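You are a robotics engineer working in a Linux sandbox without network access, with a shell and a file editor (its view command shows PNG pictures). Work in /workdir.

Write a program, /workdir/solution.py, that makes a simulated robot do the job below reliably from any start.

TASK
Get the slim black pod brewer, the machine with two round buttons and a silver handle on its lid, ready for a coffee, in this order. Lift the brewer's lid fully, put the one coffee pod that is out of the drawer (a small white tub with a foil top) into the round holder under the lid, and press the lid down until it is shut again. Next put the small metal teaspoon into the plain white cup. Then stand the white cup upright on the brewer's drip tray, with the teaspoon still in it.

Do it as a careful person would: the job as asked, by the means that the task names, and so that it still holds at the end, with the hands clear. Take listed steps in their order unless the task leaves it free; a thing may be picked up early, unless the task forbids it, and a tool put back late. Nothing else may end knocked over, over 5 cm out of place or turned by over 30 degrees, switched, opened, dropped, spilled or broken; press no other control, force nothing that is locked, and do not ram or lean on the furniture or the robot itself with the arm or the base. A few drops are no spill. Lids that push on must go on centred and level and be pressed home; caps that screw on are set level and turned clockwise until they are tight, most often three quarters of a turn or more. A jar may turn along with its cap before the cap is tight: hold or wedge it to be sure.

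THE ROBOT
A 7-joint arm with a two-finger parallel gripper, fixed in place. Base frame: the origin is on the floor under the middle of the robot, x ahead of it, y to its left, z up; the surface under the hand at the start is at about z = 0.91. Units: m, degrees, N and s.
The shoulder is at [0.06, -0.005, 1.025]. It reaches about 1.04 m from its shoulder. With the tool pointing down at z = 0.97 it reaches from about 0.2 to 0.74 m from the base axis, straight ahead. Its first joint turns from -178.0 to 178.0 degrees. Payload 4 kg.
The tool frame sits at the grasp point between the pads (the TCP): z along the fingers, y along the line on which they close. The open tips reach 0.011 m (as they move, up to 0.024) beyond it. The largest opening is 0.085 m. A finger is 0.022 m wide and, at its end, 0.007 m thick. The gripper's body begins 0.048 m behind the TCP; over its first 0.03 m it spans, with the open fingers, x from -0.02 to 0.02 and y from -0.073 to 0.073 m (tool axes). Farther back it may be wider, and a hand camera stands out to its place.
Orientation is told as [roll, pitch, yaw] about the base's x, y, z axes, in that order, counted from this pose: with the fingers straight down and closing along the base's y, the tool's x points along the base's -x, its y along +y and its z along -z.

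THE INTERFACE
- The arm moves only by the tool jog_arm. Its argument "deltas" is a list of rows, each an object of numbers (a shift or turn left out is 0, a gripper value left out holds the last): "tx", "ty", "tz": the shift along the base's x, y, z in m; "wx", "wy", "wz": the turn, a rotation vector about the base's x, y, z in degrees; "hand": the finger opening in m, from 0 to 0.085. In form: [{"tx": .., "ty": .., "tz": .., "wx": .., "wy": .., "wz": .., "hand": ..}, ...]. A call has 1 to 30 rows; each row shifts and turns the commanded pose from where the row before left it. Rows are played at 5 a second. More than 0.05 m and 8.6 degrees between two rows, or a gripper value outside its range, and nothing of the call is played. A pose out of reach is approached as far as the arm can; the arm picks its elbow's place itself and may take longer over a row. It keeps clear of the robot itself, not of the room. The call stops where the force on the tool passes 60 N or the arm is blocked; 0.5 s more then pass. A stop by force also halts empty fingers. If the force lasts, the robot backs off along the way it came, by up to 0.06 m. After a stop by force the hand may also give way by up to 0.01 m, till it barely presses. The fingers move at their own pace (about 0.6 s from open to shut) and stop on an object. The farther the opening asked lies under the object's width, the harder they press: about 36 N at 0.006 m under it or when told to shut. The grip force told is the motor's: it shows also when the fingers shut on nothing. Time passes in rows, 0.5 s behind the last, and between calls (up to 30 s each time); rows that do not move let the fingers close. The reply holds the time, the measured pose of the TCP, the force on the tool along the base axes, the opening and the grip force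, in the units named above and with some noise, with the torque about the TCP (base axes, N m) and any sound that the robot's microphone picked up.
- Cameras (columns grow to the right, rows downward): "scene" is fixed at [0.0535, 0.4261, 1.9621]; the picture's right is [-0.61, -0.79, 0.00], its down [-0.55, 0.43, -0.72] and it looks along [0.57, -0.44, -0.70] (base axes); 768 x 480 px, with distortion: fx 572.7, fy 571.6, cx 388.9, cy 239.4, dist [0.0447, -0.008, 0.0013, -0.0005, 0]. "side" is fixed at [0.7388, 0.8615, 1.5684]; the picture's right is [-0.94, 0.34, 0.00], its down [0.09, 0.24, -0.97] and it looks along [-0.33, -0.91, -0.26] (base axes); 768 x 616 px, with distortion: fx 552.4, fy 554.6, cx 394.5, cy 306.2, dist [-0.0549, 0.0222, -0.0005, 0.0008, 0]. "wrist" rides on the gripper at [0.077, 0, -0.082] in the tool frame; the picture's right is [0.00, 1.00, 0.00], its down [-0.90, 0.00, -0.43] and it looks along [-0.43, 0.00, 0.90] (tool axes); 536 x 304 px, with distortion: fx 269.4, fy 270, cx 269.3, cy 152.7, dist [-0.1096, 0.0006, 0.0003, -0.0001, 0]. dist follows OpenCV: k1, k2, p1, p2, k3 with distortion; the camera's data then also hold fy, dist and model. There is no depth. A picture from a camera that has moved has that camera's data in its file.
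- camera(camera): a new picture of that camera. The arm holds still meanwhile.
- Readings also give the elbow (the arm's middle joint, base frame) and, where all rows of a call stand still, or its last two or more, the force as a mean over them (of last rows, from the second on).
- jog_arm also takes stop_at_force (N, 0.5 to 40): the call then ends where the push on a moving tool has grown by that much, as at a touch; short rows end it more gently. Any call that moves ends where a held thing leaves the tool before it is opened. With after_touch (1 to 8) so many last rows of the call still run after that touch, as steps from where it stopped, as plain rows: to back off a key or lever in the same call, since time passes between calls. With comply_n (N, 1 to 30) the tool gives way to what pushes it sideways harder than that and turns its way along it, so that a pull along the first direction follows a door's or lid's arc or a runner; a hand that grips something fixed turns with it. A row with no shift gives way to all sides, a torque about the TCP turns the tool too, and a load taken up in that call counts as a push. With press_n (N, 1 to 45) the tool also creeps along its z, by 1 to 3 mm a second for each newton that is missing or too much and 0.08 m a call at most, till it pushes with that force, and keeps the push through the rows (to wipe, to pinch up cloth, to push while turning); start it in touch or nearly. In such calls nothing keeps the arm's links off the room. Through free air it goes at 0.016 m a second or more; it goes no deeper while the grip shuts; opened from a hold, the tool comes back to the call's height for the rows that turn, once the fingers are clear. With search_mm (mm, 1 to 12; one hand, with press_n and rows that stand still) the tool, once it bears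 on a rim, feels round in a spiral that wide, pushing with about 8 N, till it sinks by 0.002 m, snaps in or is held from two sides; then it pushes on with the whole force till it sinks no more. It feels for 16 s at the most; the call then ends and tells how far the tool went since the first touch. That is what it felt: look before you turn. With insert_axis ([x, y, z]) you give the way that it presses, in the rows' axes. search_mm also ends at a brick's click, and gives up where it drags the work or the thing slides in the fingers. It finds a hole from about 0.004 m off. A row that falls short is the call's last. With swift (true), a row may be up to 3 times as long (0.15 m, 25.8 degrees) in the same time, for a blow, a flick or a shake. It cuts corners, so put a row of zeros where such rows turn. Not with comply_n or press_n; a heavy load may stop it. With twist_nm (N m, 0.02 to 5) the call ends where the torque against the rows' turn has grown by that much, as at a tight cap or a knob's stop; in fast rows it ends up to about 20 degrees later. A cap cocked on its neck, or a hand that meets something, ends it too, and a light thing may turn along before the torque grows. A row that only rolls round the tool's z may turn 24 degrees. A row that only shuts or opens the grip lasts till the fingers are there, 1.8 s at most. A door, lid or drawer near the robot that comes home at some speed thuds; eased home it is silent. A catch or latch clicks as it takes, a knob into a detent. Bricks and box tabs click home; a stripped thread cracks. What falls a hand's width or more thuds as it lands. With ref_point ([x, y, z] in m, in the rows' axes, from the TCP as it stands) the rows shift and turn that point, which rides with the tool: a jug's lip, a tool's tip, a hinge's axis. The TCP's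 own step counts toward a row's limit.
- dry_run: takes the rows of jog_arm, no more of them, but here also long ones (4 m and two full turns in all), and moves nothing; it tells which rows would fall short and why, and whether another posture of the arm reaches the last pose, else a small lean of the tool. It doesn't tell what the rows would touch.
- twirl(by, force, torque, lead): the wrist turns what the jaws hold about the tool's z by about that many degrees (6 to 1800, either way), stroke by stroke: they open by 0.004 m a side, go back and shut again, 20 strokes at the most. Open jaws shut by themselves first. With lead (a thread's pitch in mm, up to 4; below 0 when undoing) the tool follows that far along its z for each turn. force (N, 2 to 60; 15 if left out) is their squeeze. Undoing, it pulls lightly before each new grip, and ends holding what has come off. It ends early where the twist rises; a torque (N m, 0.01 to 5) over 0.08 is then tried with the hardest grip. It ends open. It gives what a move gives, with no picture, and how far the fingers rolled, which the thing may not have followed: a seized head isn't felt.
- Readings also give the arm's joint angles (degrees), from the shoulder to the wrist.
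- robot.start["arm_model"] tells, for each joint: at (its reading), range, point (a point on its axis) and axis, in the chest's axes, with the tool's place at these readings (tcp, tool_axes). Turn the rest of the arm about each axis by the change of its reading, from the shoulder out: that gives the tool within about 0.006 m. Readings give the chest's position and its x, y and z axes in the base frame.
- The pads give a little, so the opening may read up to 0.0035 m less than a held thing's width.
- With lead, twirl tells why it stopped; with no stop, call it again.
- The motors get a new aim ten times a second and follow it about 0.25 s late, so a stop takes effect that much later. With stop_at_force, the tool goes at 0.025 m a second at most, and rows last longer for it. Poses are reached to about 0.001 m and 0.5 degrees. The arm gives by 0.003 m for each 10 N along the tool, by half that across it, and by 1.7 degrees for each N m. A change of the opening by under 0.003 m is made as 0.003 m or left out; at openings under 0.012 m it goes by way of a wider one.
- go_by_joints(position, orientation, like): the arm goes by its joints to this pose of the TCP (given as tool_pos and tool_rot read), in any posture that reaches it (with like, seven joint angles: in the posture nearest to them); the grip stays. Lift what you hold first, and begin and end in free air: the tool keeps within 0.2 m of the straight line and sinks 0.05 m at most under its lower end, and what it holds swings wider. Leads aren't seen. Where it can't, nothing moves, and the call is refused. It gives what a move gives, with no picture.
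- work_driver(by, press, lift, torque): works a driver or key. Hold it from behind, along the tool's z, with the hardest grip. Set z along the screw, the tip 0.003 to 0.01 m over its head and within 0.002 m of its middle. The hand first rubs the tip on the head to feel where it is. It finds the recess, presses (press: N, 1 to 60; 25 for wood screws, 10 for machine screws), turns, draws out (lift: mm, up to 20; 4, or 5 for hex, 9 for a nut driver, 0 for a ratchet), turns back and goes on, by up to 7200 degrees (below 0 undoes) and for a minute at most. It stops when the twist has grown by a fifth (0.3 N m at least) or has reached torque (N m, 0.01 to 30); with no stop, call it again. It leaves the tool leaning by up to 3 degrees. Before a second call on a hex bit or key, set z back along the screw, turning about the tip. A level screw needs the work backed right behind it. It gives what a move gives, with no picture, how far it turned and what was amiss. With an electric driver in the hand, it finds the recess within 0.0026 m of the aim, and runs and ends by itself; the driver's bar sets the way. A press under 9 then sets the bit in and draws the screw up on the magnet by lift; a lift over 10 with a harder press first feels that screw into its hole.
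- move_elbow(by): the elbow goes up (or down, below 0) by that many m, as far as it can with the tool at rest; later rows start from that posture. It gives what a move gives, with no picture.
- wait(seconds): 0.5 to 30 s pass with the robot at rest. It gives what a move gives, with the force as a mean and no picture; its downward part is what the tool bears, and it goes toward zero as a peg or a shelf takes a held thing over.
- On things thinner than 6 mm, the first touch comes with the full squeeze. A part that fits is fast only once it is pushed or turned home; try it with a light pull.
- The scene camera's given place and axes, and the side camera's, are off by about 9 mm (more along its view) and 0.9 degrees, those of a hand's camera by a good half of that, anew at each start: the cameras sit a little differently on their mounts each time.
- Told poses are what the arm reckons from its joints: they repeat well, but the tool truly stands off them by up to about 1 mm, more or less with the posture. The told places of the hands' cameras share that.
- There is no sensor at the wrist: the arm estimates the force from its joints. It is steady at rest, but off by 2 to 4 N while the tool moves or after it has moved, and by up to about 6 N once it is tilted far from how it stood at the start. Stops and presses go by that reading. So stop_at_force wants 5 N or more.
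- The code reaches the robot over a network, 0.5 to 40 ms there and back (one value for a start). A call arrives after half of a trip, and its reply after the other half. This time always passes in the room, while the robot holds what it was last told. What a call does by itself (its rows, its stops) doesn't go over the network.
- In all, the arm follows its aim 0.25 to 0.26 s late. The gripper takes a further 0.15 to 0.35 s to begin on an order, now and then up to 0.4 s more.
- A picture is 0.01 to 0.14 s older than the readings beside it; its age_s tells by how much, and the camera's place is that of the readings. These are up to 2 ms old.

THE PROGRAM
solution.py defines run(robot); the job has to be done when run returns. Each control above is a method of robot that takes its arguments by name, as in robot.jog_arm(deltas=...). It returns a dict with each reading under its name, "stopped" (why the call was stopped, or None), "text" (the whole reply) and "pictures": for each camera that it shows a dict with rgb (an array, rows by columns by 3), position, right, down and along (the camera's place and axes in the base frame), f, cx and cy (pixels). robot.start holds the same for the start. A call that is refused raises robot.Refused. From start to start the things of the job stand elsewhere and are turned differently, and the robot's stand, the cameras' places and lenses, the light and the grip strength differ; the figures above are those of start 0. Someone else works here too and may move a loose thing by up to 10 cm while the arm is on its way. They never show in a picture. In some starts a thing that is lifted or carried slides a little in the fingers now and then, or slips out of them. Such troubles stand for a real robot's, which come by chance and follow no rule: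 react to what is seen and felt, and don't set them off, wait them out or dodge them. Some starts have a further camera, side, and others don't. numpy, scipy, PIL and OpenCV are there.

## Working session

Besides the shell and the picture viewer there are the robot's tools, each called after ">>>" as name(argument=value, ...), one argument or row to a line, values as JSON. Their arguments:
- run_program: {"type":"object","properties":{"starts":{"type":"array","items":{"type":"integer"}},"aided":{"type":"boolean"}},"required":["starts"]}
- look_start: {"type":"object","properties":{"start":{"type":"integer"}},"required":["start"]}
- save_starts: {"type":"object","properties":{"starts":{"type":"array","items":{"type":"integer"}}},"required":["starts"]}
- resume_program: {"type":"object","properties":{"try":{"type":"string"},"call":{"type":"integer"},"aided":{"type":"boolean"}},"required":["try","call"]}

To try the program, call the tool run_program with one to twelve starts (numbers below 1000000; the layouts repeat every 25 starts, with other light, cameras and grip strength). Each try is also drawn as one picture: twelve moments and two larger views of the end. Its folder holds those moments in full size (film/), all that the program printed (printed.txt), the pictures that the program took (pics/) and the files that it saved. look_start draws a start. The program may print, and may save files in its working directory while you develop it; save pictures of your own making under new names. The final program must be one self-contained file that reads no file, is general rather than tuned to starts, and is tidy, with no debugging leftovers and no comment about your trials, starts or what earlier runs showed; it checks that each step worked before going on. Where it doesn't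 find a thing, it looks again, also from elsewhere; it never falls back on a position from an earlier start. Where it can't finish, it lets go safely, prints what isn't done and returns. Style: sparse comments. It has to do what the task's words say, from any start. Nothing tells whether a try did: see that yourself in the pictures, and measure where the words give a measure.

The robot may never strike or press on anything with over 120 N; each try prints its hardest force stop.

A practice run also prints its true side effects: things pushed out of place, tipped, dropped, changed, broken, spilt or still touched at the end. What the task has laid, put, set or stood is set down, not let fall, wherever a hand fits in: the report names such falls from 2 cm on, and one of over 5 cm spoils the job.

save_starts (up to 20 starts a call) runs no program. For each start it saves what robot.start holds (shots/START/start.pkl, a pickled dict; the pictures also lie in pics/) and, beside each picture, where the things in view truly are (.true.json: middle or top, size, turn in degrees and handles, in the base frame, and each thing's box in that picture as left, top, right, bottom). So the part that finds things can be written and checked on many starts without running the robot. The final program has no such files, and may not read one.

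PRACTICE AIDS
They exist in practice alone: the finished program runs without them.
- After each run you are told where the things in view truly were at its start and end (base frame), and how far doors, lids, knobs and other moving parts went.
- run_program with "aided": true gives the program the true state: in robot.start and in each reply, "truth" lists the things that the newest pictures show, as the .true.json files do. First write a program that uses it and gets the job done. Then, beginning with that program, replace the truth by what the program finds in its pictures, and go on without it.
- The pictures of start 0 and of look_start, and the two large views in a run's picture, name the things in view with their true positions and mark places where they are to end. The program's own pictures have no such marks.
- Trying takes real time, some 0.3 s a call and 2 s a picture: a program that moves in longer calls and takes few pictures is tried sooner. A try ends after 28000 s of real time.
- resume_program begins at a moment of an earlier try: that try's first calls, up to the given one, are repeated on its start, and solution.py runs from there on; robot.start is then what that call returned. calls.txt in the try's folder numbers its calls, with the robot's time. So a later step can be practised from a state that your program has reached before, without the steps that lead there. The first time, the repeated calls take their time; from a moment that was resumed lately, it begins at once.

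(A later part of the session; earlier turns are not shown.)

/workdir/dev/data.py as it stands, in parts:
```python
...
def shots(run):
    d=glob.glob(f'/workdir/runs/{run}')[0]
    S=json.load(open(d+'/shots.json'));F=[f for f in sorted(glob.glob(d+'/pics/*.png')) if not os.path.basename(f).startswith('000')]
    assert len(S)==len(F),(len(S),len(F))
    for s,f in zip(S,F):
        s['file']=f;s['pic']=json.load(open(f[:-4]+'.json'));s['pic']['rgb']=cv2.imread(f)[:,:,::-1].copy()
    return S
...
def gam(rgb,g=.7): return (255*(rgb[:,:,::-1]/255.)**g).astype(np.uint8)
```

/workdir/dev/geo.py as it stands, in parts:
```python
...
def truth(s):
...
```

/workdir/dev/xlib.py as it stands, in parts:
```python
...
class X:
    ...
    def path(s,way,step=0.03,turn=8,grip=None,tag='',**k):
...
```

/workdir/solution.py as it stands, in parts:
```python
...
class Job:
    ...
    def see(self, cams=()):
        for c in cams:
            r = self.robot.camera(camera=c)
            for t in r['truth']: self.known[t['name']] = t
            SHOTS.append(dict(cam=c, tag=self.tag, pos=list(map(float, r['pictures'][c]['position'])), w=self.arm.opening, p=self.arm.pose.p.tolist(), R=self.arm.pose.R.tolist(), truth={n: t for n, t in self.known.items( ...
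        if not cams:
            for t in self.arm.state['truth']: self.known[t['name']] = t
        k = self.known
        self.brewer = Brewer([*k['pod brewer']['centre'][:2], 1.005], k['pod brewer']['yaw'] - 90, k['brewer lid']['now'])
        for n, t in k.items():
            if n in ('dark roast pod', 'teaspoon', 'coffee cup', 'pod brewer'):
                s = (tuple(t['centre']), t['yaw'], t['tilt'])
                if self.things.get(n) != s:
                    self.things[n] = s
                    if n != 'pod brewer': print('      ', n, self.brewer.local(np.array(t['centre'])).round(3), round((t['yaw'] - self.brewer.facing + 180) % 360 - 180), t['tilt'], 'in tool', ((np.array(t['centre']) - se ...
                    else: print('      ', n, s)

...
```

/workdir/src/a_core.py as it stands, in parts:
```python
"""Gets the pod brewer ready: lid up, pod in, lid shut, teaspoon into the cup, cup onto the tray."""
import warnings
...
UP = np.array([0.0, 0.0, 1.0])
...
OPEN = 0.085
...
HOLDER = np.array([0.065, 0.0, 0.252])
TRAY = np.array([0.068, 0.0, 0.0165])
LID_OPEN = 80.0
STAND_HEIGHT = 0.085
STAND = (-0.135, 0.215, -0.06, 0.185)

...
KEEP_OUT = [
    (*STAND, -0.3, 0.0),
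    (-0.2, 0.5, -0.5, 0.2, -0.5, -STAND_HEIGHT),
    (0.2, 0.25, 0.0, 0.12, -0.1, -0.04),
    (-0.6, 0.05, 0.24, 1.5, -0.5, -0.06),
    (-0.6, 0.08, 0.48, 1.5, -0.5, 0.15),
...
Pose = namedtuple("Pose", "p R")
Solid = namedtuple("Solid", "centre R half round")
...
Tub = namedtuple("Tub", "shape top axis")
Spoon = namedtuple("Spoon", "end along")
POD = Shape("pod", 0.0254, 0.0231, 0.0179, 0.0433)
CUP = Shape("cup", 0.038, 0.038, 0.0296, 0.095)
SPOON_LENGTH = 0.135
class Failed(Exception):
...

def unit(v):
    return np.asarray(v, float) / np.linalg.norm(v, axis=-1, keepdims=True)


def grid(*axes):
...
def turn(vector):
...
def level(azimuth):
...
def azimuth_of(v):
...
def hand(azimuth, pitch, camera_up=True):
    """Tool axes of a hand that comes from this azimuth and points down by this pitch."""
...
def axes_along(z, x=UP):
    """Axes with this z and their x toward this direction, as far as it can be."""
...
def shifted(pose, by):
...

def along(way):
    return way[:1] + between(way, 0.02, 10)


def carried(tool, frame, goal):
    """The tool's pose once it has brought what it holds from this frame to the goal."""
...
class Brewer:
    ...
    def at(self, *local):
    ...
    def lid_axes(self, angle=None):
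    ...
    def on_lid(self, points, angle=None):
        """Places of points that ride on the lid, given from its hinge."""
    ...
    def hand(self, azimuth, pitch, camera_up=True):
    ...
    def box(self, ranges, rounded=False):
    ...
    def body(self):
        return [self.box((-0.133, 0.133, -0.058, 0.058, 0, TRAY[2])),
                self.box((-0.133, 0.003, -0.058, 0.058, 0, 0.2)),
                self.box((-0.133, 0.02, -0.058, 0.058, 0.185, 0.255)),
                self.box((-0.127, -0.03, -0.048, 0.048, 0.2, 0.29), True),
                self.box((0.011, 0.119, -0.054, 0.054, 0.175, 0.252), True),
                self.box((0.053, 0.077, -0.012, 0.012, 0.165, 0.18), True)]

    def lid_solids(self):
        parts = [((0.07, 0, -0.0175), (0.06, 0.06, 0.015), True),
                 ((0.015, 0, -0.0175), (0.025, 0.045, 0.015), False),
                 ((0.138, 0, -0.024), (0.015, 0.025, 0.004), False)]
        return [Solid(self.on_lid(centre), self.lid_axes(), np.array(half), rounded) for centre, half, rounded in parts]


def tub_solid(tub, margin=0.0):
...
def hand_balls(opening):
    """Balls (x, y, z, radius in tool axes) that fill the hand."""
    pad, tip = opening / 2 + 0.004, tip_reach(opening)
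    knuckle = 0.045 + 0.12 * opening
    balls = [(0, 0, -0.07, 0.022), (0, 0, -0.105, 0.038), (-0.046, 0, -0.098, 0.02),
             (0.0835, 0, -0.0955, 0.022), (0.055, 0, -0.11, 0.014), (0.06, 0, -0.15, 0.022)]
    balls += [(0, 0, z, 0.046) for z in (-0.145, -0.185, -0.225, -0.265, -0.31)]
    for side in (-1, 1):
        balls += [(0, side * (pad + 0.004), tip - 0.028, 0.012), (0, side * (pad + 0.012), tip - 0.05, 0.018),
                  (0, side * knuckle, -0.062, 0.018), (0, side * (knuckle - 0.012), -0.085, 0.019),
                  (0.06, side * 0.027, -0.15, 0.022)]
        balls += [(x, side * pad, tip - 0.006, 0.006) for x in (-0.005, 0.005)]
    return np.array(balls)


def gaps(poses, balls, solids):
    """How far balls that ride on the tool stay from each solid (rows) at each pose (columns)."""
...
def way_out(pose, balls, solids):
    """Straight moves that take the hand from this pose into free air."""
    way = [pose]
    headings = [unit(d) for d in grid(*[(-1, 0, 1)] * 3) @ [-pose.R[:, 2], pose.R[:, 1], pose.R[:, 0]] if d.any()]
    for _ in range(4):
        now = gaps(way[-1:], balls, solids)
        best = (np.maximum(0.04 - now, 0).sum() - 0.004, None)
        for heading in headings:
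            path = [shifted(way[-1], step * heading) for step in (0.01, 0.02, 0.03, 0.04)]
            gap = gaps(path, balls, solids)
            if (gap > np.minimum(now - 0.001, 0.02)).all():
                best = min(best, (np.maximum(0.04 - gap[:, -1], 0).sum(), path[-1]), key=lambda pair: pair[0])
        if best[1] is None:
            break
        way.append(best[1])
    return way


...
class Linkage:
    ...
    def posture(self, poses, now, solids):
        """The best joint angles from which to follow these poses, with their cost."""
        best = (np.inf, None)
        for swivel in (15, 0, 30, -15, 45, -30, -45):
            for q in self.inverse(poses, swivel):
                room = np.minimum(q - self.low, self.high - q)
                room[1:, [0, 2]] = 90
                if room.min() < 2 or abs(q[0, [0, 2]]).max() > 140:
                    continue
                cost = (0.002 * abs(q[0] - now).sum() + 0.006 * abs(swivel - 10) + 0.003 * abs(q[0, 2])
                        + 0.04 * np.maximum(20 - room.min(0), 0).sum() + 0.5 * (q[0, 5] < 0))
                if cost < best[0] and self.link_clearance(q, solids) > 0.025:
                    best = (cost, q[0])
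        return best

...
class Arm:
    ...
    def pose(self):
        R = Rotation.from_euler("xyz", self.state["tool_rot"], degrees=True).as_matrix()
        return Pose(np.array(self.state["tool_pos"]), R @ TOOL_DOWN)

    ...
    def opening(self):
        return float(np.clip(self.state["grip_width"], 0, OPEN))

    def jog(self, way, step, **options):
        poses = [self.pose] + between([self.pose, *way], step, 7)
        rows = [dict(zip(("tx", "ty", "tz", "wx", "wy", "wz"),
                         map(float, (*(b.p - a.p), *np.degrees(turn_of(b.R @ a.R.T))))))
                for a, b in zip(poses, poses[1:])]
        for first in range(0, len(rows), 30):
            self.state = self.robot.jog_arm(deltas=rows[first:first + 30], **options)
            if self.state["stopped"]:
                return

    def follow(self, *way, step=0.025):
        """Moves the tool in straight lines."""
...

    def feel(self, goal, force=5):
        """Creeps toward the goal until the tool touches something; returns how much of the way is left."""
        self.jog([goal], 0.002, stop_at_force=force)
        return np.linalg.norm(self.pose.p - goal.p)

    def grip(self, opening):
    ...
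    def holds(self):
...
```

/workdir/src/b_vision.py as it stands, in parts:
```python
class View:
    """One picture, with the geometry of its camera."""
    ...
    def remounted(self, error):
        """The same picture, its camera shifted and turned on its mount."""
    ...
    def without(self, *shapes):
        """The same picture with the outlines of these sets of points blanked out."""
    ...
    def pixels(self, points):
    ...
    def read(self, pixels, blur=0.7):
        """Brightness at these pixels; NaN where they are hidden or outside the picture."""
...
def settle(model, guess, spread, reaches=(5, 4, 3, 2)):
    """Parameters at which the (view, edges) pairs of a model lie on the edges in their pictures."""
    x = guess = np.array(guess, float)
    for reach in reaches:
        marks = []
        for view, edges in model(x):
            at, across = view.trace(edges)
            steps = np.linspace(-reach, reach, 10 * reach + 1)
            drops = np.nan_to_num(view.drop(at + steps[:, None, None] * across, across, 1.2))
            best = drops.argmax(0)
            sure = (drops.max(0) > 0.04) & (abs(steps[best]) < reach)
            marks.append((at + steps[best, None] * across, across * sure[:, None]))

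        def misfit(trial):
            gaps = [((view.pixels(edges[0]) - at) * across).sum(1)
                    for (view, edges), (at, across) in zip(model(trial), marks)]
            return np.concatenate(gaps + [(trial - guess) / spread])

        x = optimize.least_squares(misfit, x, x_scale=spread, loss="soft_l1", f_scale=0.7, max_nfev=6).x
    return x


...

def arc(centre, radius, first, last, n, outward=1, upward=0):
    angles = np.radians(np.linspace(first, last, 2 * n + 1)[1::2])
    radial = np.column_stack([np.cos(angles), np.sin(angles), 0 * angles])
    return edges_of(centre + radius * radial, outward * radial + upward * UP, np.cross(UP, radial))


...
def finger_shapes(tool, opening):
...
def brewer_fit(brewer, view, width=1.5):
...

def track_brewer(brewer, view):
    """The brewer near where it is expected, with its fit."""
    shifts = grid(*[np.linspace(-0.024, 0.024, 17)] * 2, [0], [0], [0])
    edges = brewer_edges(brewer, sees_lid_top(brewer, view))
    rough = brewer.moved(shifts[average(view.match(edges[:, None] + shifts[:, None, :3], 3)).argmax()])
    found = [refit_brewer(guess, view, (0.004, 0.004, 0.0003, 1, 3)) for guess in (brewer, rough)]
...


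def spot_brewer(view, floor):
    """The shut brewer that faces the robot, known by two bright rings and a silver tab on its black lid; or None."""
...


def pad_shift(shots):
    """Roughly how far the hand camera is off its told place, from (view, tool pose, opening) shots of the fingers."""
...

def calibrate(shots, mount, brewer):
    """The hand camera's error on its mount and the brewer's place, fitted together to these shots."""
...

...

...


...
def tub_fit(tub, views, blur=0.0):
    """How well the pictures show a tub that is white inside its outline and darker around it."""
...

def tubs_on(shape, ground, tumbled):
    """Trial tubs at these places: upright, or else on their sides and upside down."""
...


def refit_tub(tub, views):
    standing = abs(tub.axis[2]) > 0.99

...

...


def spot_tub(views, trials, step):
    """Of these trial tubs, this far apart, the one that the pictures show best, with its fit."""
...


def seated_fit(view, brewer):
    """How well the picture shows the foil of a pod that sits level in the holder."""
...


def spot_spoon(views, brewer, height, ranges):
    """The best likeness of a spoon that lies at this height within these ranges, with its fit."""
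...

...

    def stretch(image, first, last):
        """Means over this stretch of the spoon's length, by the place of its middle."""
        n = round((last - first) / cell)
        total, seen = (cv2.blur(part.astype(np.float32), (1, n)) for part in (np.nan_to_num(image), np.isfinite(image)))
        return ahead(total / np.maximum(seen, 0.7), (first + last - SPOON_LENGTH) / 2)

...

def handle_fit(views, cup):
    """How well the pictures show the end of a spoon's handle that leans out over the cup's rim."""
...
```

View /workdir/v/m.png

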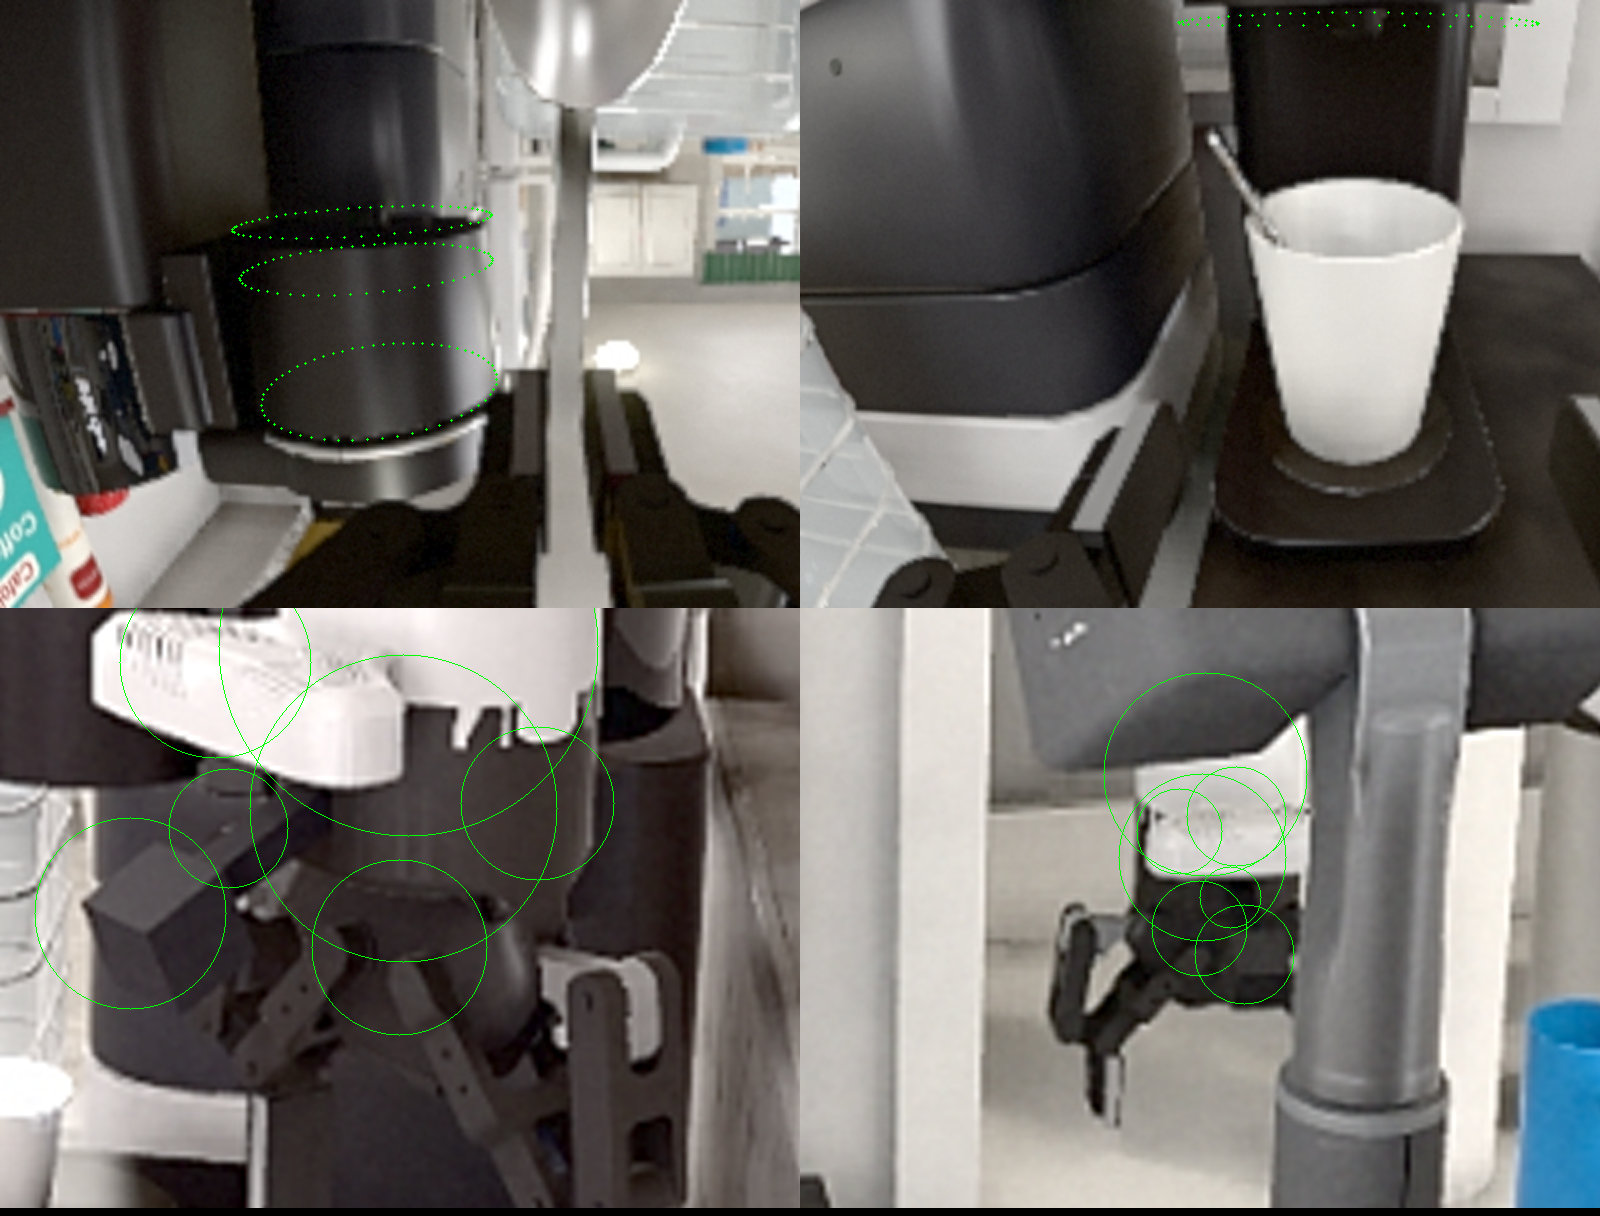

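```bash
cd /workdir; python - <<'E'
def edit(p,*pairs):
    s=open(p).read()
    for a,b in pairs:
        if isinstance(a,tuple): a=s[s.index(a[0]):s.index(a[1])]
        assert a in s,a
        s=s.replace(a,b)
    open(p,'w').write(s)
edit('src/a_core.py',
("""                self.box((0.011, 0.119, -0.054, 0.054, 0.175, 0.252), True),
                self.box((0.053, 0.077, -0.012, 0.012, 0.165, 0.18), True)]""","""                self.box((0.011, 0.119, -0.054, 0.054, 0.196, 0.252), True),
                self.box((0.017, 0.113, -0.048, 0.048, 0.188, 0.2), True),
                self.box((0.053, 0.077, -0.012, 0.012, 0.165, 0.19), True)]"""),
("    def lid_solids(self):","    def lid_solids(self, angle):"),
("[Solid(self.on_lid(centre), self.lid_axes(), np.array(half), rounded) for centre, half, rounded in parts]","[Solid(self.on_lid(centre, angle), self.lid_axes(angle), np.array(half), rounded)\n                for centre, half, rounded in parts]"),
("(0.0835, 0, -0.0955, 0.022), (0.055","(0.055"),
("(0.06, side * 0.027, -0.15, 0.022)]","(0.06, side * 0.027, -0.15, 0.022), (0.082, side * 0.009, -0.094, 0.016)]"),
("STAND_HEIGHT = 0.085\n","LID_ANYWHERE = (0, 20, 40, 60, LID_OPEN)\nSTAND_TOP = 1.005\nSTAND_HEIGHT = 0.085\n"),
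("    def feel(self, goal, force=5):\n        \"\"\"Creeps toward the goal until the tool touches something; returns how much of the way is left.\"\"\"\n        self.jog([goal], 0.002, stop_at_force=force)\n        return np.linalg.norm(self.pose.p - goal.p)\n",
 "    def feel(self, goal, force=5):\n        \"\"\"Creeps toward the goal until the tool touches something.\"\"\"\n        self.jog([goal], 0.002, stop_at_force=force)\n"),
)
edit('src/b_vision.py',
(("def tubs_on(","def refit_tub("),'''def tumbled_axes(shape):
    slope = (shape.shoulder - shape.foot) / shape.height
    return np.vstack([unit(level(np.arange(0, 360, 20)) + slope * UP), -UP])


def tubs_on(shape, ground, axes):
    """Trial tubs that rest at these places with these axes."""
    heights = np.where(abs(axes[:, 2:]) > 0.99, shape.height, shape.shoulder + shape.foot) / 2
    tops = ground[:, None] + heights * UP + axes * shape.height / 2
    return Tub(shape, tops.reshape(-1, 3), np.tile(axes, (len(ground), 1)))


'''),
(("def spot_tub(","def seated_fit("),'''def spot_tub(views, trials, step, *guesses):
    """Of these trial tubs, this far apart, and these guesses, the one that the pictures show best, with its fit."""
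    shape, tops, axes = trials
    fits = np.concatenate([tub_fit(Tub(shape, tops[k:k + 5000], axes[k:k + 5000]), views, 0.8 * step)
                           for k in range(0, len(tops), 5000)])
    tubs = [refit_tub(tub, views) for tub in [Tub(shape, tops[k], axes[k]) for k in np.argsort(-fits)[:3]] + list(guesses)]
    return max(((tub_fit(tub, views), tub) for tub in tubs), key=first)


'''),
("key=lambda pair: pair[0]","key=first"),
)
edit('src/a_core.py',("key=lambda pair: pair[0]","key=first"),("def unit(v):","def first(pair):\n    return pair[0]\n\n\ndef unit(v):"),
("for first in range(0, len(rows), 30):","for k in range(0, len(rows), 30):"),("rows[first:first + 30]","rows[k:k + 30]"),("def along(way):","def sampled(way):"),("(along(","(sampled("))
edit('src/b_vision.py',("def arc(centre, radius, first, last, n, outward=1, upward=0):","def arc(centre, radius, start, stop, n, outward=1):"),("np.linspace(first, last, 2 * n + 1)","np.linspace(start, stop, 2 * n + 1)"),("outward * radial + upward * UP","outward * radial"),
("def stretch(image, first, last):","def stretch(image, start, stop):"),("(last - first) / cell","(stop - start) / cell"),("(first + last - SPOON","(start + stop - SPOON"))
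E
cat > src/c_job.py <<'E'
# Places in the brewer's frame from which the hand looks: x, y, z, azimuth, pitch.
FROM_AFAR = (0.27, 0.05, 0.36, 15, 22)
AT_SHUT_LID = [(0.18, 0.0, 0.31, 5, 25), (0.2, 0.04, 0.255, 15, 10)]
AT_HOLDER = [(0.19, 0.0, 0.36, 5, 10), (0.16, 0.03, 0.36, 20, 18)]
AT_TUBS = [(0.25, 0.11, 0.15, 5, 15), (0.235, 0.02, 0.125, 0, 12), (0.2, 0.14, 0.2, 5, 28),
           (0.1, 0.16, 0.19, 0, 35), (0.33, 0.03, 0.2, 10, 40), (0.35, 0.1, 0.12, 10, 30)]
AT_SPOON = [(0.2, 0.12, 0.19, 0, 30), (0.1, 0.15, 0.18, 0, 35), (0.24, 0.03, 0.15, 5, 25), (0.33, 0.03, 0.2, 10, 40)]
TRIES = 6

Plan = namedtuple("Plan", "cost fetch carry place load")
Grip = namedtuple("Grip", "wide tight loose pitches rise back")
GRIPS = {POD: Grip(0.07, 0.037, 0.05, (11, 8, 22, 34), 0.0045, 0.008),
         CUP: Grip(OPEN, 0.068, OPEN, (5, 14), -0.025, 0.003)}
SPOON_GRIP = Grip(0.034, 0.0, 0.025, (73, 65, 85, 100), -0.002, 0.023)


def apart(a, b):
    """How far two sightings of a thing differ."""
    if isinstance(a, Spoon):
        return max(np.linalg.norm(a.end - b.end + (a.along - b.along) * d) for d in (0.02, 0.05))
    return max(np.linalg.norm(a.top - b.top - (a.axis - b.axis) * d) for d in (0, a.shape.height / 2))


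def load_balls(outline, frame, tool):
    local = (frame.p + outline @ frame.R.T - tool.p) @ tool.R
    return np.column_stack([local, np.zeros(len(local))])


def tub_plans(brewer, tub, place, above):
    """Ways to take a tub and to bring it, upright, this far above the place for its top."""
    shape, grip, lying = tub.shape, GRIPS[tub.shape], abs(tub.axis[2]) < 0.7
    outline = np.vstack([arc(0, shape.shoulder, 0, 360, 10)[0], arc(-shape.height * UP, shape.foot, 0, 360, 8)[0]])
    axes = axes_along(tub.axis, UP if lying else brewer.R[:, 0])
    low = brewer.local(tub.top + outline @ axes.T)[:, 2].min()
    lift = 0.09 - low if lying else 0.005 if low > 0.008 else TRAY[2] + 0.008 - low
    for azimuth, pitch, camera_up in product((5, 20, -10, 35, -25, 55, 80), grip.pitches, (True, False)[:1 + lying]):
        frame = Pose(tub.top, axes @ turn(UP * np.radians(azimuth)))
        R = frame.R @ hand(0, pitch, camera_up)
        grasp = Pose(tub.top + grip.rise * tub.axis - grip.back * R[:, 2], R)
        lifted = shifted(frame, lift * UP)
        for heading, out in product((5, 25, 50), (0, max(0.17 - brewer.local(tub.top)[0], 0.02))):
            upright = brewer.R @ turn(UP * np.radians(heading))
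            over = Pose(brewer.at(place + above * UP), upright)
            way = [lifted, shifted(lifted, out * brewer.R[:, 0]), shifted(over, (0.17 - place[0]) * brewer.R[:, 0]),
                   over, Pose(brewer.at(place + min(above, 0.018) * UP), upright)]
            way = [carried(grasp, frame, pose) for pose in way]
            yield Plan(0.004 * (abs(azimuth - 5) + heading) + 0.01 * abs(pitch - grip.pitches[0]) + out,
                       [shifted(grasp, -0.065 * R[:, 2]), grasp], way[:4], way[4:], load_balls(outline, frame, grasp))


def spoon_plans(brewer, spoon, cup):
    """Ways to take the spoon by its handle and to stand it in the cup, bowl first."""
    grip, frame = SPOON_GRIP, Pose(spoon.end + SPOON_LENGTH * spoon.along, axes_along(UP, spoon.along))
    outline = np.array([(-x, y * side, 0) for x, y in ((0, 0.004), (0.02, 0.014), (0.06, 0.004), (SPOON_LENGTH, 0.004))
                        for side in (-1, 1)])
    for pitch, camera_up, hold in product(grip.pitches, (False, True), (0.029, 0.018, 0.04)):
        R = hand(azimuth_of(spoon.along), pitch, camera_up)
        corner = grip.back * R[:, 2] - 0.008 * R[:, 0] * np.sign(R[2, 0])
        grasp = Pose(spoon.end + hold * spoon.along + grip.rise * UP - corner, R)
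        for heading, aside in product((90, 60, 120, 30), (0.01, 0.03)):
            flat = brewer.R @ turn(UP * np.radians(heading))
            tipped = flat @ turn([0, np.radians(63), 0])
            high = shifted(frame, UP * (cup.top[2] + 0.02 - frame.p[2]) + aside * brewer.R[:, 1])
            way = [high, Pose(cup.top + flat @ [0.065, 0.06, 0.035], flat)]
            way += [Pose(cup.top + flat @ [out, 0, rise], tipped)
                    for rise, out in ((0.02, 0), (0.03 - CUP.height, 0.011), (0.012 - CUP.height, 0.014))]
            way = [carried(grasp, frame, pose) for pose in way]
            cost = 0.01 * abs(pitch - 73) + 0.3 * camera_up + 15 * abs(hold - 0.029) + 0.004 * abs(heading - 90) + aside
            yield Plan(cost, [shifted(grasp, -0.075 * R[:, 2]), shifted(grasp, 0.012 * UP)],
                       [shifted(grasp, 0.025 * UP)] + way[:3], way[3:], load_balls(outline, frame, grasp))


class Job:
    def __init__(self, robot):
        self.robot, self.arm = robot, Arm(robot)
        self.troubles = (Failed, robot.Refused)
        self.mount = np.zeros(6)
        self.brewer = self.cup = self.under_way = None
        self.lid_angles, self.lid_force = [0], 8
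        self.holder, self.spoon_in_cup = "empty", False

    def fixtures(self):
        lid = [solid for angle in self.lid_angles for solid in self.brewer.lid_solids(angle)]
        return [self.brewer.box(ranges) for ranges in KEEP_OUT] + self.brewer.body() + lid

    def cup_solids(self):
        if not self.cup:
            return []
        handle = Solid(self.cup.top + 0.017 * UP, np.eye(3), np.array([0.05, 0.05, 0.017]), True)
        return [tub_solid(self.cup)] + [handle] * self.spoon_in_cup

    def reach(self, way):
        self.arm.reach(way, self.fixtures() + (self.cup_solids() or [self.brewer.box((*STAND, 0, 0.125))]))

    def stand_at(self, x, y, z, azimuth, pitch):
        self.reach([Pose(self.brewer.at(x, y, z), self.brewer.hand(azimuth, pitch))])

    def shot(self):
        return View(self.robot.camera(camera="wrist")["pictures"]["wrist"]), self.arm.pose, self.arm.opening

    def look(self):
        view, tool, opening = self.shot()
        return view.remounted(self.mount).without(*finger_shapes(tool, opening))

    def looks_from(self, places):
        for place in places:
            try:
                self.stand_at(*place)
            except self.troubles:
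                continue
            self.arm.grip(OPEN)
            yield self.look()

    def uncovered(self, view, cup=True):
        """The view without what the brewer's head and the cup hide of the stand."""
        hiding = [self.brewer.box((0.01, 0.12, -0.055, 0.055, 0.178, 0.285), True)]
        if cup and self.cup:
            hiding.append(tub_solid(self.cup, 0.003))
        return view.without(*map(solid_shape, hiding))

    def overviews(self):
        """Pictures from the fixed cameras; then more with the hand raised, and from the hand as it turns about."""
        fixed = [name for name in ("scene", "side") if name in self.robot.start["pictures"]]
        for name in fixed:
            yield View(self.robot.camera(camera=name)["pictures"][name])
        azimuth = azimuth_of(self.arm.pose.p)
        self.arm.follow(Pose(0.36 * level(azimuth) + 1.33 * UP, self.arm.pose.R), step=0.04)
        for name in fixed:
            yield View(self.robot.camera(camera=name)["pictures"][name])
        below = [Solid(np.zeros(3), np.eye(3), np.array([2, 2, 1.0]), False)]
        for heading in azimuth + np.array([25, 50, 0, -30]):
            self.arm.reach([Pose(0.4 * level(heading) + 1.4 * UP, hand(heading + 180, 25))], below)
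            yield self.look()

    def find_brewer(self):
        """Finds the brewer, and from close pictures of it and of the fingers how the hand camera sits."""
        self.brewer = next(filter(None, (spot_brewer(view, STAND_TOP) for view in self.overviews())), None)
        if not self.brewer:
            raise Failed("it is not in sight")
        x, _, z = self.brewer.local(self.arm.pose.p)
        if x < 0.12 and z < 0.2:
            self.arm.follow(shifted(self.arm.pose, self.brewer.R @ [0.12 - x, 0.05, 0.21 - z]), step=0.04)
        self.stand_at(*FROM_AFAR)
        shots = []
        for opening in (OPEN, 0):
            self.arm.grip(opening)
            shots.append(self.shot())
        mount = pad_shift(shots)
        seen = spot_brewer(shots[0][0].remounted(mount), STAND_TOP)
        if not seen:
            raise Failed("the hand camera does not show it")
        self.mount, self.brewer = calibrate(shots, mount, seen)
        for place in AT_SHUT_LID:
            self.stand_at(*place)
            shots.append(self.shot())
        self.mount, self.brewer = calibrate(shots, self.mount, self.brewer)
        return brewer_fit(self.brewer, shots[2][0].remounted(self.mount)) > 0.4

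    def see_lid(self, angle):
        """Finds the brewer anew with its lid at about this angle; returns the view, or None if the lid is elsewhere."""
        for view in self.looks_from(AT_HOLDER if angle else AT_SHUT_LID):
            fit, brewer = track_brewer(Brewer(self.brewer.origin, self.brewer.facing, angle), view)
            if fit > 0.4:
                self.brewer, self.lid_angles = brewer, [brewer.lid]
                return view
        return None

    def lid_is_up(self, slack=2.5):
        view = self.see_lid(LID_OPEN)
        if not view:
            self.lid_angles = LID_ANYWHERE
            self.see_lid(0)
            return False
        inside = view.at(self.brewer.at(HOLDER + grid(*[np.linspace(-0.018, 0.018, 9)] * 2, [0])))
        self.holder = ("loaded" if seated_fit(view, self.brewer) > 0.52
                       else "askew" if (inside > 0.4).mean() > 0.2 else "empty")
        return self.brewer.lid > LID_OPEN - slack

    def pod_is_in(self):
        self.lid_is_up()
        return self.holder == "loaded"

    def lid_is_shut(self):
        if not self.see_lid(0):
            self.lid_angles = LID_ANYWHERE
            self.see_lid(LID_OPEN)
            return False
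        return self.brewer.lid < 1.5

    def spoon_is_in(self):
        self.cup, views = self.find_tub(CUP)
        self.spoon_in_cup = bool(self.cup.axis[2] > 0.99 and handle_fit(views, self.cup) > 0.68)
        return self.spoon_in_cup

    def cup_is_set(self):
        return self.spoon_is_in() and np.linalg.norm(self.brewer.local(self.cup.top) - TRAY - CUP.height * UP) < 0.012

    def spot(self, views, shape, like=None):
        """The tub of this shape that the views show best, with its fit; resting like an earlier sighting, if given."""
        step = 0.007
        x, y = grid(np.arange(-0.12, 0.32, step), np.arange(-0.14, 0.185, step)).T
        ground = self.brewer.ground(x, y)[(x > 0.02) | (abs(y) > 0.075)]
        views = [self.uncovered(view, shape is POD) for view in views]
        if like:
            return spot_tub(views, tubs_on(shape, ground, like.axis[None]), step, like)
        upright = spot_tub(views, tubs_on(shape, ground, UP[None]), step)
        if upright[0] > (0.85 if shape is POD else 0.7):
            return upright
        tumbled = spot_tub(views, tubs_on(shape, ground, tumbled_axes(shape)), step)
        return tumbled if tumbled[0] > upright[0] + 0.04 else upright

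    def notice_cup(self, views):
        fit, cup = self.spot(views, CUP)
        if fit > 0.5:
            self.cup = cup

    def find_tub(self, shape):
        views = []
        for view in self.looks_from(AT_TUBS):
            views.append(view)
            if len(views) == 2 and shape is POD:
                self.notice_cup(views)
            if len(views) >= 2:
                fit, tub = self.spot(views[-2:], shape)
                if fit > 0.55:
                    return tub, views[-2:]
        raise Failed(f"the {shape.name} is not in sight")

    def find_spoon(self):
        surfaces = [(0, STAND), (TRAY[2], (0, 0.13, -0.06, 0.06)), (-STAND_HEIGHT, (0.215, 0.35, -0.15, 0.2))]
        views = []
        for view in self.looks_from(AT_SPOON):
            if not views:
                self.notice_cup([view])
            views.append(self.uncovered(view))
            for height, ranges in surfaces[:len(views) - 1]:
                fit, spoon = spot_spoon(views[-2:], self.brewer, height + 0.002, ranges)
                if fit > 0.75:
                    return spoon
        raise Failed("the teaspoon is not in sight")

    def see_again(self, thing, least):
        view = self.look()
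        if isinstance(thing, Spoon):
            x, y, z = self.brewer.local(thing.end + thing.along * SPOON_LENGTH / 2)
            fit, seen = spot_spoon([self.uncovered(view)], self.brewer, z, (x - 0.02, x + 0.02, y - 0.02, y + 0.02))
        else:
            fit, seen = self.spot([view], thing.shape, thing)
        if fit < least:
            raise Failed("a thing is no longer where it was seen")
        return seen

    def choose(self, plans, grip, solids):
        """The plan that best keeps its distance from the solids and suits the arm."""
        wide, tight = hand_balls(grip.wide), hand_balls(grip.tight + 0.006)
        best = (np.inf, None)
        for plan in sorted(plans, key=first):
            if plan.cost > best[0]:
                break
            gap = gaps(sampled(plan.fetch), wide, solids).min(1)
            if gap.min() > 0.001:
                gap = np.min([gap, gaps(sampled(plan.carry), np.vstack([tight, plan.load]), solids).min(1),
                              gaps(plan.place, tight, solids).min(1)], 0)
            cost = plan.cost + 40 * np.maximum(0.015 - gap, 0).sum()
            if gap.min() > 0.001 and cost < best[0]:
                way = sampled(plan.fetch + plan.carry + plan.place)
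                cost += 0.3 * self.arm.linkage.posture(way, self.arm.joints, solids)[0]
                best = min(best, (cost, plan), key=first)
        if not best[1]:
            raise Failed("the hand cannot get at it")
        return best[1]

    def take(self, thing, plans_for, grip, others):
        """Goes to a thing, planning anew until it lies as last seen, and grips it; returns the plan."""
        self.arm.grip(grip.wide)
        for _ in range(5):
            plan = self.choose(plans_for(thing), grip, self.fixtures() + others)
            self.reach(plan.fetch + plan.carry + plan.place)
            before, thing = thing, self.see_again(thing, 0.5)
            if apart(before, thing) < 0.003:
                break
        else:
            raise Failed("it does not keep still")
        self.under_way = plan, grip
        self.arm.follow(plan.fetch[1], step=0.015)
        if apart(thing, self.see_again(thing, 0.25)) > 0.009:
            raise Failed("it has moved")
        if isinstance(thing, Spoon):
            self.arm.feel(shifted(plan.fetch[1], -0.02 * UP), 6)
            self.arm.follow(shifted(self.arm.pose, 0.001 * UP))
        self.arm.grip(grip.tight)
        if not self.arm.holds():
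            raise Failed("the fingers shut on nothing")
        return plan

    def carry(self, *way, step=0.02):
        self.arm.follow(*way, step=step)
        if not self.arm.holds():
            raise Failed("it slipped out of the fingers")

    def let_go(self, put_back=True):
        """Sets what the hand still holds back where it was taken, opens the hand and backs it away."""
        if not self.under_way:
            return
        (plan, grip), self.under_way = self.under_way, None
        if put_back and self.arm.holds():
            way = sampled(plan.carry + plan.place)
            here = np.argmin([np.linalg.norm(pose.p - self.arm.pose.p) for pose in way])
            self.arm.jog(way[here::-1], 0.025)
            self.arm.feel(shifted(plan.fetch[1], -0.015 * UP))
        self.arm.grip(grip.loose)
        self.arm.jog([shifted(self.arm.pose, -0.08 * self.arm.pose.R[:, 2])], 0.025)

    def move_cup(self, x, y):
        place = self.brewer.local(self.brewer.ground(np.array(x), np.array(y))) + CUP.height * UP
        above = TRAY[2] + CUP.height + 0.008 - place[2]
        plan = self.take(self.cup, lambda cup: tub_plans(self.brewer, cup, place, above), GRIPS[CUP], [])
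        self.cup = None
        self.carry(*plan.carry, *plan.place)
        self.arm.feel(shifted(plan.place[-1], -(min(above, 0.018) + 0.008) * UP))
        self.let_go(put_back=False)

    def lift_lid(self):
        R = self.brewer.hand(15, 0)
        way = [Pose(self.brewer.on_lid([0.139, 0, -0.028], angle) - R @ [0.011, 0, 0.024], R)
               for angle in np.linspace(0, LID_OPEN + 1.5, 21)]
        under = shifted(way[0], -0.012 * UP)
        way = [shifted(under, -0.04 * R[:, 2]), under, *way, shifted(way[-1], -0.09 * R[:, 2])]
        self.arm.grip(0)
        self.reach(way)
        self.lid_angles = LID_ANYWHERE
        self.arm.follow(*way[1:], step=0.02)

    def load_pod(self):
        if min(self.lid_angles) < LID_OPEN - 4:
            self.lift_lid()
        elif self.holder == "askew":
            self.tap_pod()
        else:
            pod = self.find_tub(POD)[0]
            plan = self.take(pod, lambda seen: tub_plans(self.brewer, seen, HOLDER + 0.009 * UP, 0.05),
                             GRIPS[POD], self.cup_solids())
            self.carry(*plan.carry, *plan.place)
            self.arm.feel(shifted(plan.place[-1], -0.028 * UP))
            if plan.place[-1].p[2] - self.arm.pose.p[2] < 0.007:
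                raise Failed("it does not go into the holder")
            self.arm.grip(GRIPS[POD].loose)
            self.arm.follow(shifted(self.arm.pose, 0.025 * UP))
            self.let_go()

    def tap_pod(self):
        R = self.brewer.hand(5, 35)
        way = [Pose(self.brewer.at(HOLDER + height * UP) - 0.024 * R[:, 2], R) for height in (0.06, 0.04, 0.006)]
        self.arm.grip(0)
        self.reach(way)
        self.arm.follow(way[1])
        self.arm.feel(way[2])
        self.arm.follow(way[0])

    def shut_lid(self):
        """Pulls the lid over by its handle from the side, then presses it home from the front."""
        brewer = self.brewer
        self.arm.grip(0)
        if max(self.lid_angles) > 35:
            R = brewer.hand(80, 5)
            hook = [Pose(brewer.on_lid([0.151, 0, -0.02 + gap], angle) - 0.009 * brewer.R[:, 0] - 0.018 * R[:, 2], R)
                    for angle, gap in [(LID_OPEN, 0.012)] + [(angle, 0) for angle in range(75, 29, -5)]]
            way = [shifted(hook[0], -0.08 * R[:, 2]), *hook, shifted(hook[-1], 0.04 * UP)]
            self.reach(way)
            self.lid_angles = LID_ANYWHERE
            self.arm.follow(*way[1:], step=0.02)
            self.lid_angles = (0, 15, 30)
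        R = brewer.hand(20, 20)
        way = [Pose(brewer.on_lid([0.143, 0, -0.02], angle) + R @ [0.011, 0, -0.024], R)
               for angle in (45, 35, 25, 15, 7, -4)]
        self.reach(way)
        self.arm.follow(*way[1:-1], step=0.015)
        self.arm.feel(way[-1], self.lid_force)
        self.arm.follow(shifted(way[-2], 0.01 * UP - 0.03 * R[:, 2]))
        self.lid_angles, self.lid_force = (0, 10), min(1.7 * self.lid_force, 40)

    def put_spoon(self):
        if not self.cup:
            raise Failed("the cup is not in sight")
        x, y, _ = self.brewer.local(self.cup.top)
        if self.cup.axis[2] < 0.99 or (x < 0.16 and y < 0.085):
            return self.move_cup(0.16, 0.125)
        spoon = self.find_spoon()
        plan = self.take(spoon, lambda seen: spoon_plans(self.brewer, seen, self.cup), SPOON_GRIP, self.cup_solids())
        self.carry(*plan.carry[:3])
        before, self.cup = self.cup, self.see_again(self.cup, 0.35)
        if apart(before, self.cup) > 0.012:
            raise Failed("the cup has moved")
        self.carry(*[shifted(pose, (self.cup.top - before.top) * [1, 1, 0]) for pose in plan.carry[3:] + plan.place], step=0.015)
        self.arm.grip(SPOON_GRIP.loose)
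        self.arm.follow(shifted(self.arm.pose, 0.02 * UP - 0.04 * self.arm.pose.R[:, 2]))
        self.under_way, self.spoon_in_cup = None, True

    def set_cup(self):
        if not self.cup:
            raise Failed("the cup is not in sight")
        if self.spoon_in_cup:
            self.move_cup(*TRAY[:2])
        else:
            self.put_spoon()

    def attempt(self, action):
        try:
            return action()
        except self.troubles as trouble:
            print(f"{action.__name__.replace('_', ' ')}: {trouble}")
            self.let_go()
            return False

    def achieve(self, action, check):
        for _ in range(TRIES):
            done = self.attempt(action)
            if self.attempt(check) if check else done:
                return True
        return False

    def work(self):
        steps = [("find the brewer", self.find_brewer, None),
                 ("lift the lid", self.lift_lid, self.lid_is_up),
                 ("put the pod into the holder", self.load_pod, self.pod_is_in),
                 ("shut the lid", self.shut_lid, self.lid_is_shut),
                 ("put the teaspoon into the cup", self.put_spoon, self.spoon_is_in),
                 ("stand the cup on the drip tray", self.set_cup, self.cup_is_set)]
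        while steps and self.achieve(*steps[0][1:]):
            steps.pop(0)
        print("Not done: " + ", ".join(step[0] for step in steps) if steps else "The brewer is ready.")


def run(robot):
    Job(robot).work()
E
cat > src/d_log.py <<'E'


# ---- dev logging
import json as _json, sys as _sys, time as _time, functools as _ft
_run = run
def run(robot):
    np.set_printoptions(suppress=True, linewidth=200)
    log = open('log.txt', 'w'); S = []; known = {}; last = {}; T0 = _time.process_time()
    def P(*a): print(*a, file=log, flush=True)
    job = Job(robot)
    def tb():
        t = known.get('pod brewer'); return Brewer([*t['centre'][:2], 1.005], t['yaw'] - 90) if t else job.brewer
    def note(r):
        for t in r.get('truth', []): known[t['name']] = t
    def changes():
        for n in ('dark roast pod', 'teaspoon', 'coffee cup', 'pod brewer', 'brewer lid'):
            t = known.get(n)
            if not t: continue
            s = t['now'] if n == 'brewer lid' else (t['centre'], t['yaw'], t['tilt'])
            if last.get(n) != s:
                last[n] = s
                P('        *', n, *([s] if n in ('brewer lid', 'pod brewer') else [tb().local(np.array(t['centre'])).round(3), round((t['yaw'] - tb().facing + 180) % 360 - 180), t['tilt']]))
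    note(robot.start); changes()
    class R:
        start = robot.start; Refused = robot.Refused
        def camera(s, camera):
            r = robot.camera(camera=camera); note(r); changes(); a = job.arm
            S.append(dict(cam=camera, tag=_sys._getframe(3).f_code.co_name, w=a.opening, p=a.pose.p.tolist(), R=a.pose.R.tolist(), mount=list(job.mount), truth={n: t for n, t in known.items() if n in ('dark roast pod', 'teaspoon', 'coffee cup', 'pod brewer', 'brewer lid')}))
            P('    pic', len(S) - 1, camera); return r
        def __getattr__(s, n):
            def f(**k):
                r = getattr(robot, n)(**k); b = tb()
                P('    %s %s %.1f' % (_sys._getframe(2).f_code.co_name, n[:3], r['time_s']), b.local(np.array(r['tool_pos'])).round(3) if b else '', 'w %.4f' % r['grip_width'], 'F', np.round(r['force']), 'q', np.round(r['joint angles']), (r['stopped'] or '')[:60], r.get('heard', '') or ''); note(r); changes()
                return r
            return f
    job.robot = job.arm.robot = R()
    def show(x):
        b = tb()
        if isinstance(x, Tub): return '%s(%s %s)' % (x.shape.name, b.local(x.top - x.axis * x.shape.height / 2).round(3), (x.axis @ b.R).round(2))
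        if isinstance(x, Spoon): return 'spoon(%s %.0f)' % (b.local(x.end + x.along * .0675).round(3), azimuth_of(x.along @ b.R) - 90)
        if isinstance(x, Brewer): return 'brewer(%s %.1f lid %.1f)' % ((b.local(x.origin) * 1000).round(1) if b else x.origin, (x.facing - (b.facing if b else 0) + 180) % 360 - 180, x.lid)
        if isinstance(x, Plan): z = x.fetch[1].R[:, 2] @ b.R; return 'plan(%.2f az %.0f pitch %.0f)' % (x.cost, azimuth_of(-z), np.degrees(np.arcsin(-z[2])))
        if isinstance(x, tuple): return ' '.join(map(show, x))
        if isinstance(x, (float, np.floating)): return '%.2f' % x
        if isinstance(x, np.ndarray): return str((x * 1000).round(1))
        return str(x)[:30]
    def wrap(f, name, top=False):
        @_ft.wraps(f)
        def g(*a, **k):
            if top: P(name, 'cpu %.0f' % (_time.process_time() - T0))
            try: r = f(*a, **k)
            except Exception as e: P('  !!', name, repr(e)[:150]); raise
            if r is not None: P('  =', name, show(r))
            return r
        return g
    G = globals(); saved = {n: G[n] for n in ('spot_brewer', 'calibrate', 'track_brewer', 'spot_tub', 'spot_spoon', 'seated_fit', 'handle_fit')}
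    for n, f in saved.items(): G[n] = wrap(f, n)
    for n in ('find_brewer', 'lift_lid', 'load_pod', 'shut_lid', 'put_spoon', 'set_cup', 'lid_is_up', 'pod_is_in', 'lid_is_shut', 'spoon_is_in', 'cup_is_set', 'tap_pod', 'move_cup'): setattr(job, n, wrap(getattr(job, n), n, True))
    for n in ('choose', 'stand_at'): setattr(job, n, wrap(getattr(job, n), n))
    try: G.get('hook', lambda job: None)(job); job.work()
    finally:
        G.update(saved); P('end cpu %.0f' % (_time.process_time() - T0)); _json.dump(S, open('shots.json', 'w'))
E
cat > build.sh <<'E'
#!/bin/sh
cd /workdir/src; python - "$@" <<'P'
import sys
parts=[open(f).read().strip('\n') for f in ['a_core.py','b_vision.py','c_job.py']+sys.argv[1:]]
open('../solution.py','w').write('\n\n\n'.join(parts)+'\n')
P
python -m pyflakes ../solution.py 2>/dev/null; python -c "import sys;sys.path.insert(0,'/workdir');import solution"
E
chmod +x build.sh; ./build.sh d_log.py
cd dev; cat > lib.py <<'E'
exec(''.join(open('/workdir/src/'+f).read()+'\n' for f in('a_core.py','b_vision.py','c_job.py')))
from data import *
np.set_printoptions(suppress=True,precision=4,linewidth=170)
def draw(view,pts,col=(0,255,0),im=None,sc=3,rgb=None):
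    if im is None: im=cv2.resize(gam(rgb) if rgb is not None else cv2.cvtColor((255*np.clip(view.grey,0,1)**.7).astype(np.uint8),cv2.COLOR_GRAY2BGR),None,fx=sc,fy=sc,interpolation=cv2.INTER_CUBIC)
    for p in view.pixels(np.reshape(pts,(-1,3))): cv2.circle(im,tuple(((p+.5)*sc-.5).round().astype(int)),1,col,-1)
    return im
E
cat > p1.py <<'E'
from lib import *
from geo import start,truth
import time
class Rb:
    class Refused(Exception):pass
for n in range(3):
    r=Rb();r.start=start(n);t=truth(n)['pod brewer'];j=Job(r);B=j.brewer=Brewer([*t['centre'][:2],1.005],t['yaw']-90)
    j.cup=Tub(CUP,B.at(.145,.135,.095),UP);j.lid_angles=[80]
    def tr(name,plans,grip,sol):
        t0=time.time()
        try:
            p=j.choose(plans,grip,sol);z=p.fetch[1].R[:,2]@B.R;z2=p.place[-1].R[:,2]@B.R
            g=np.minimum(gaps(sampled(p.fetch),hand_balls(grip.wide),sol).min(1),gaps(sampled(p.carry),np.vstack([hand_balls(grip.tight+.006),p.load]),sol).min(1))
            print(n,name,'cost %.2f az %.0f p %.0f -> az %.0f p %.0f'%(p.cost,azimuth_of(-z),np.degrees(np.arcsin(-z[2])),azimuth_of(-z2),np.degrees(np.arcsin(-z2[2]))),{i:round(x*1000) for i,x in enumerate(g) if x<.015},'%.1fs'%(time.time()-t0))
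        except Failed as e: print(n,name,'FAILED','%.1fs'%(time.time()-t0))
    for x,y in((.09,0),(.028,0),(.03,.02),(.16,0),(.1,.075),(.04,.1)):
        pod=Tub(POD,B.ground(np.array(x),np.array(y))+POD.height*UP,UP)
        tr('pod %s %s'%(x,y),tub_plans(B,pod,HOLDER+.009*UP,.05),GRIPS[POD],j.fixtures()+j.cup_solids())
    j.lid_angles=[0]
    tr('spoon',spoon_plans(B,Spoon(B.at(.015,.0675,.002),B.R[:,1]),j.cup),SPOON_GRIP,j.fixtures()+j.cup_solids())
    tr('cup',tub_plans(B,j.cup,TRAY+CUP.height*UP,.008),GRIPS[CUP],j.fixtures())
E
python p1.py
```

```text
0 pod 0.09 0 cost 0.10 az 5 p 11 -> az 5 p 11 {11: 5, 18: 10, 19: 10} 0.5s
0 pod 0.028 0 cost 0.16 az 5 p 11 -> az 5 p 11 {9: 13, 11: 4, 12: 2, 15: 11, 16: 3, 18: 10, 19: 10} 0.2s
0 pod 0.03 0.02 cost 0.22 az -10 p 11 -> az 5 p 11 {11: 4, 12: 4, 15: 11, 16: 3, 18: 10, 19: 10} 0.2s
0 pod 0.16 0 cost 0.02 az 5 p 11 -> az 5 p 11 {11: 13, 18: 10, 19: 10} 0.8s
0 pod 0.1 0.075 FAILED 0.2s
0 pod 0.04 0.1 FAILED 0.2s
0 spoon cost 0.52 az 90 p 65 -> az 30 p 2 {0: 13, 11: 14, 12: 12, 21: 14} 0.5s
0 cup cost 0.02 az 5 p 5 -> az 5 p 5 {11: 8} 0.5s
1 pod 0.09 0 cost 0.10 az 5 p 11 -> az 5 p 11 {11: 5, 18: 10, 19: 10} 0.4s
1 pod 0.028 0 cost 0.16 az 5 p 11 -> az 5 p 11 {9: 13, 11: 4, 12: 2, 15: 11, 16: 3, 18: 10, 19: 10} 0.3s
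1 pod 0.03 0.02 cost 0.22 az -10 p 11 -> az 5 p 11 {11: 4, 12: 4, 15: 11, 16: 3, 18: 10, 19: 10} 0.3s
1 pod 0.16 0 cost 0.02 az 5 p 11 -> az 5 p 11 {11: 13, 18: 10, 19: 10} 1.0s
1 pod 0.1 0.075 FAILED 0.2s
1 pod 0.04 0.1 FAILED 0.2s
1 spoon FAILED 0.5s
1 cup cost 0.08 az -10 p 5 -> az 5 p 5 {11: 8} 0.5s
2 pod 0.09 0 cost 0.10 az 5 p 11 -> az 5 p 11 {11: 5, 18: 10, 19: 10} 0.6s
2 pod 0.028 0 cost 0.16 az 5 p 11 -> az 5 p 11 {9: 13, 11: 4, 12: 2, 15: 11, 16: 3, 18: 10, 19: 10} 0.3s
2 pod 0.03 0.02 cost 0.22 az -10 p 11 -> az 5 p 11 {11: 4, 12: 4, 15: 11, 16: 3, 18: 10, 19: 10} 0.3s
2 pod 0.16 0 cost 0.02 az 5 p 11 -> az 5 p 11 {11: 13, 18: 10, 19: 10} 1.5s
2 pod 0.1 0.075 FAILED 0.2s
2 pod 0.04 0.1 FAILED 0.2s
2 spoon FAILED 0.5s
2 cup cost 0.08 az -10 p 5 -> az 5 p 5 {11: 8} 0.6s
```

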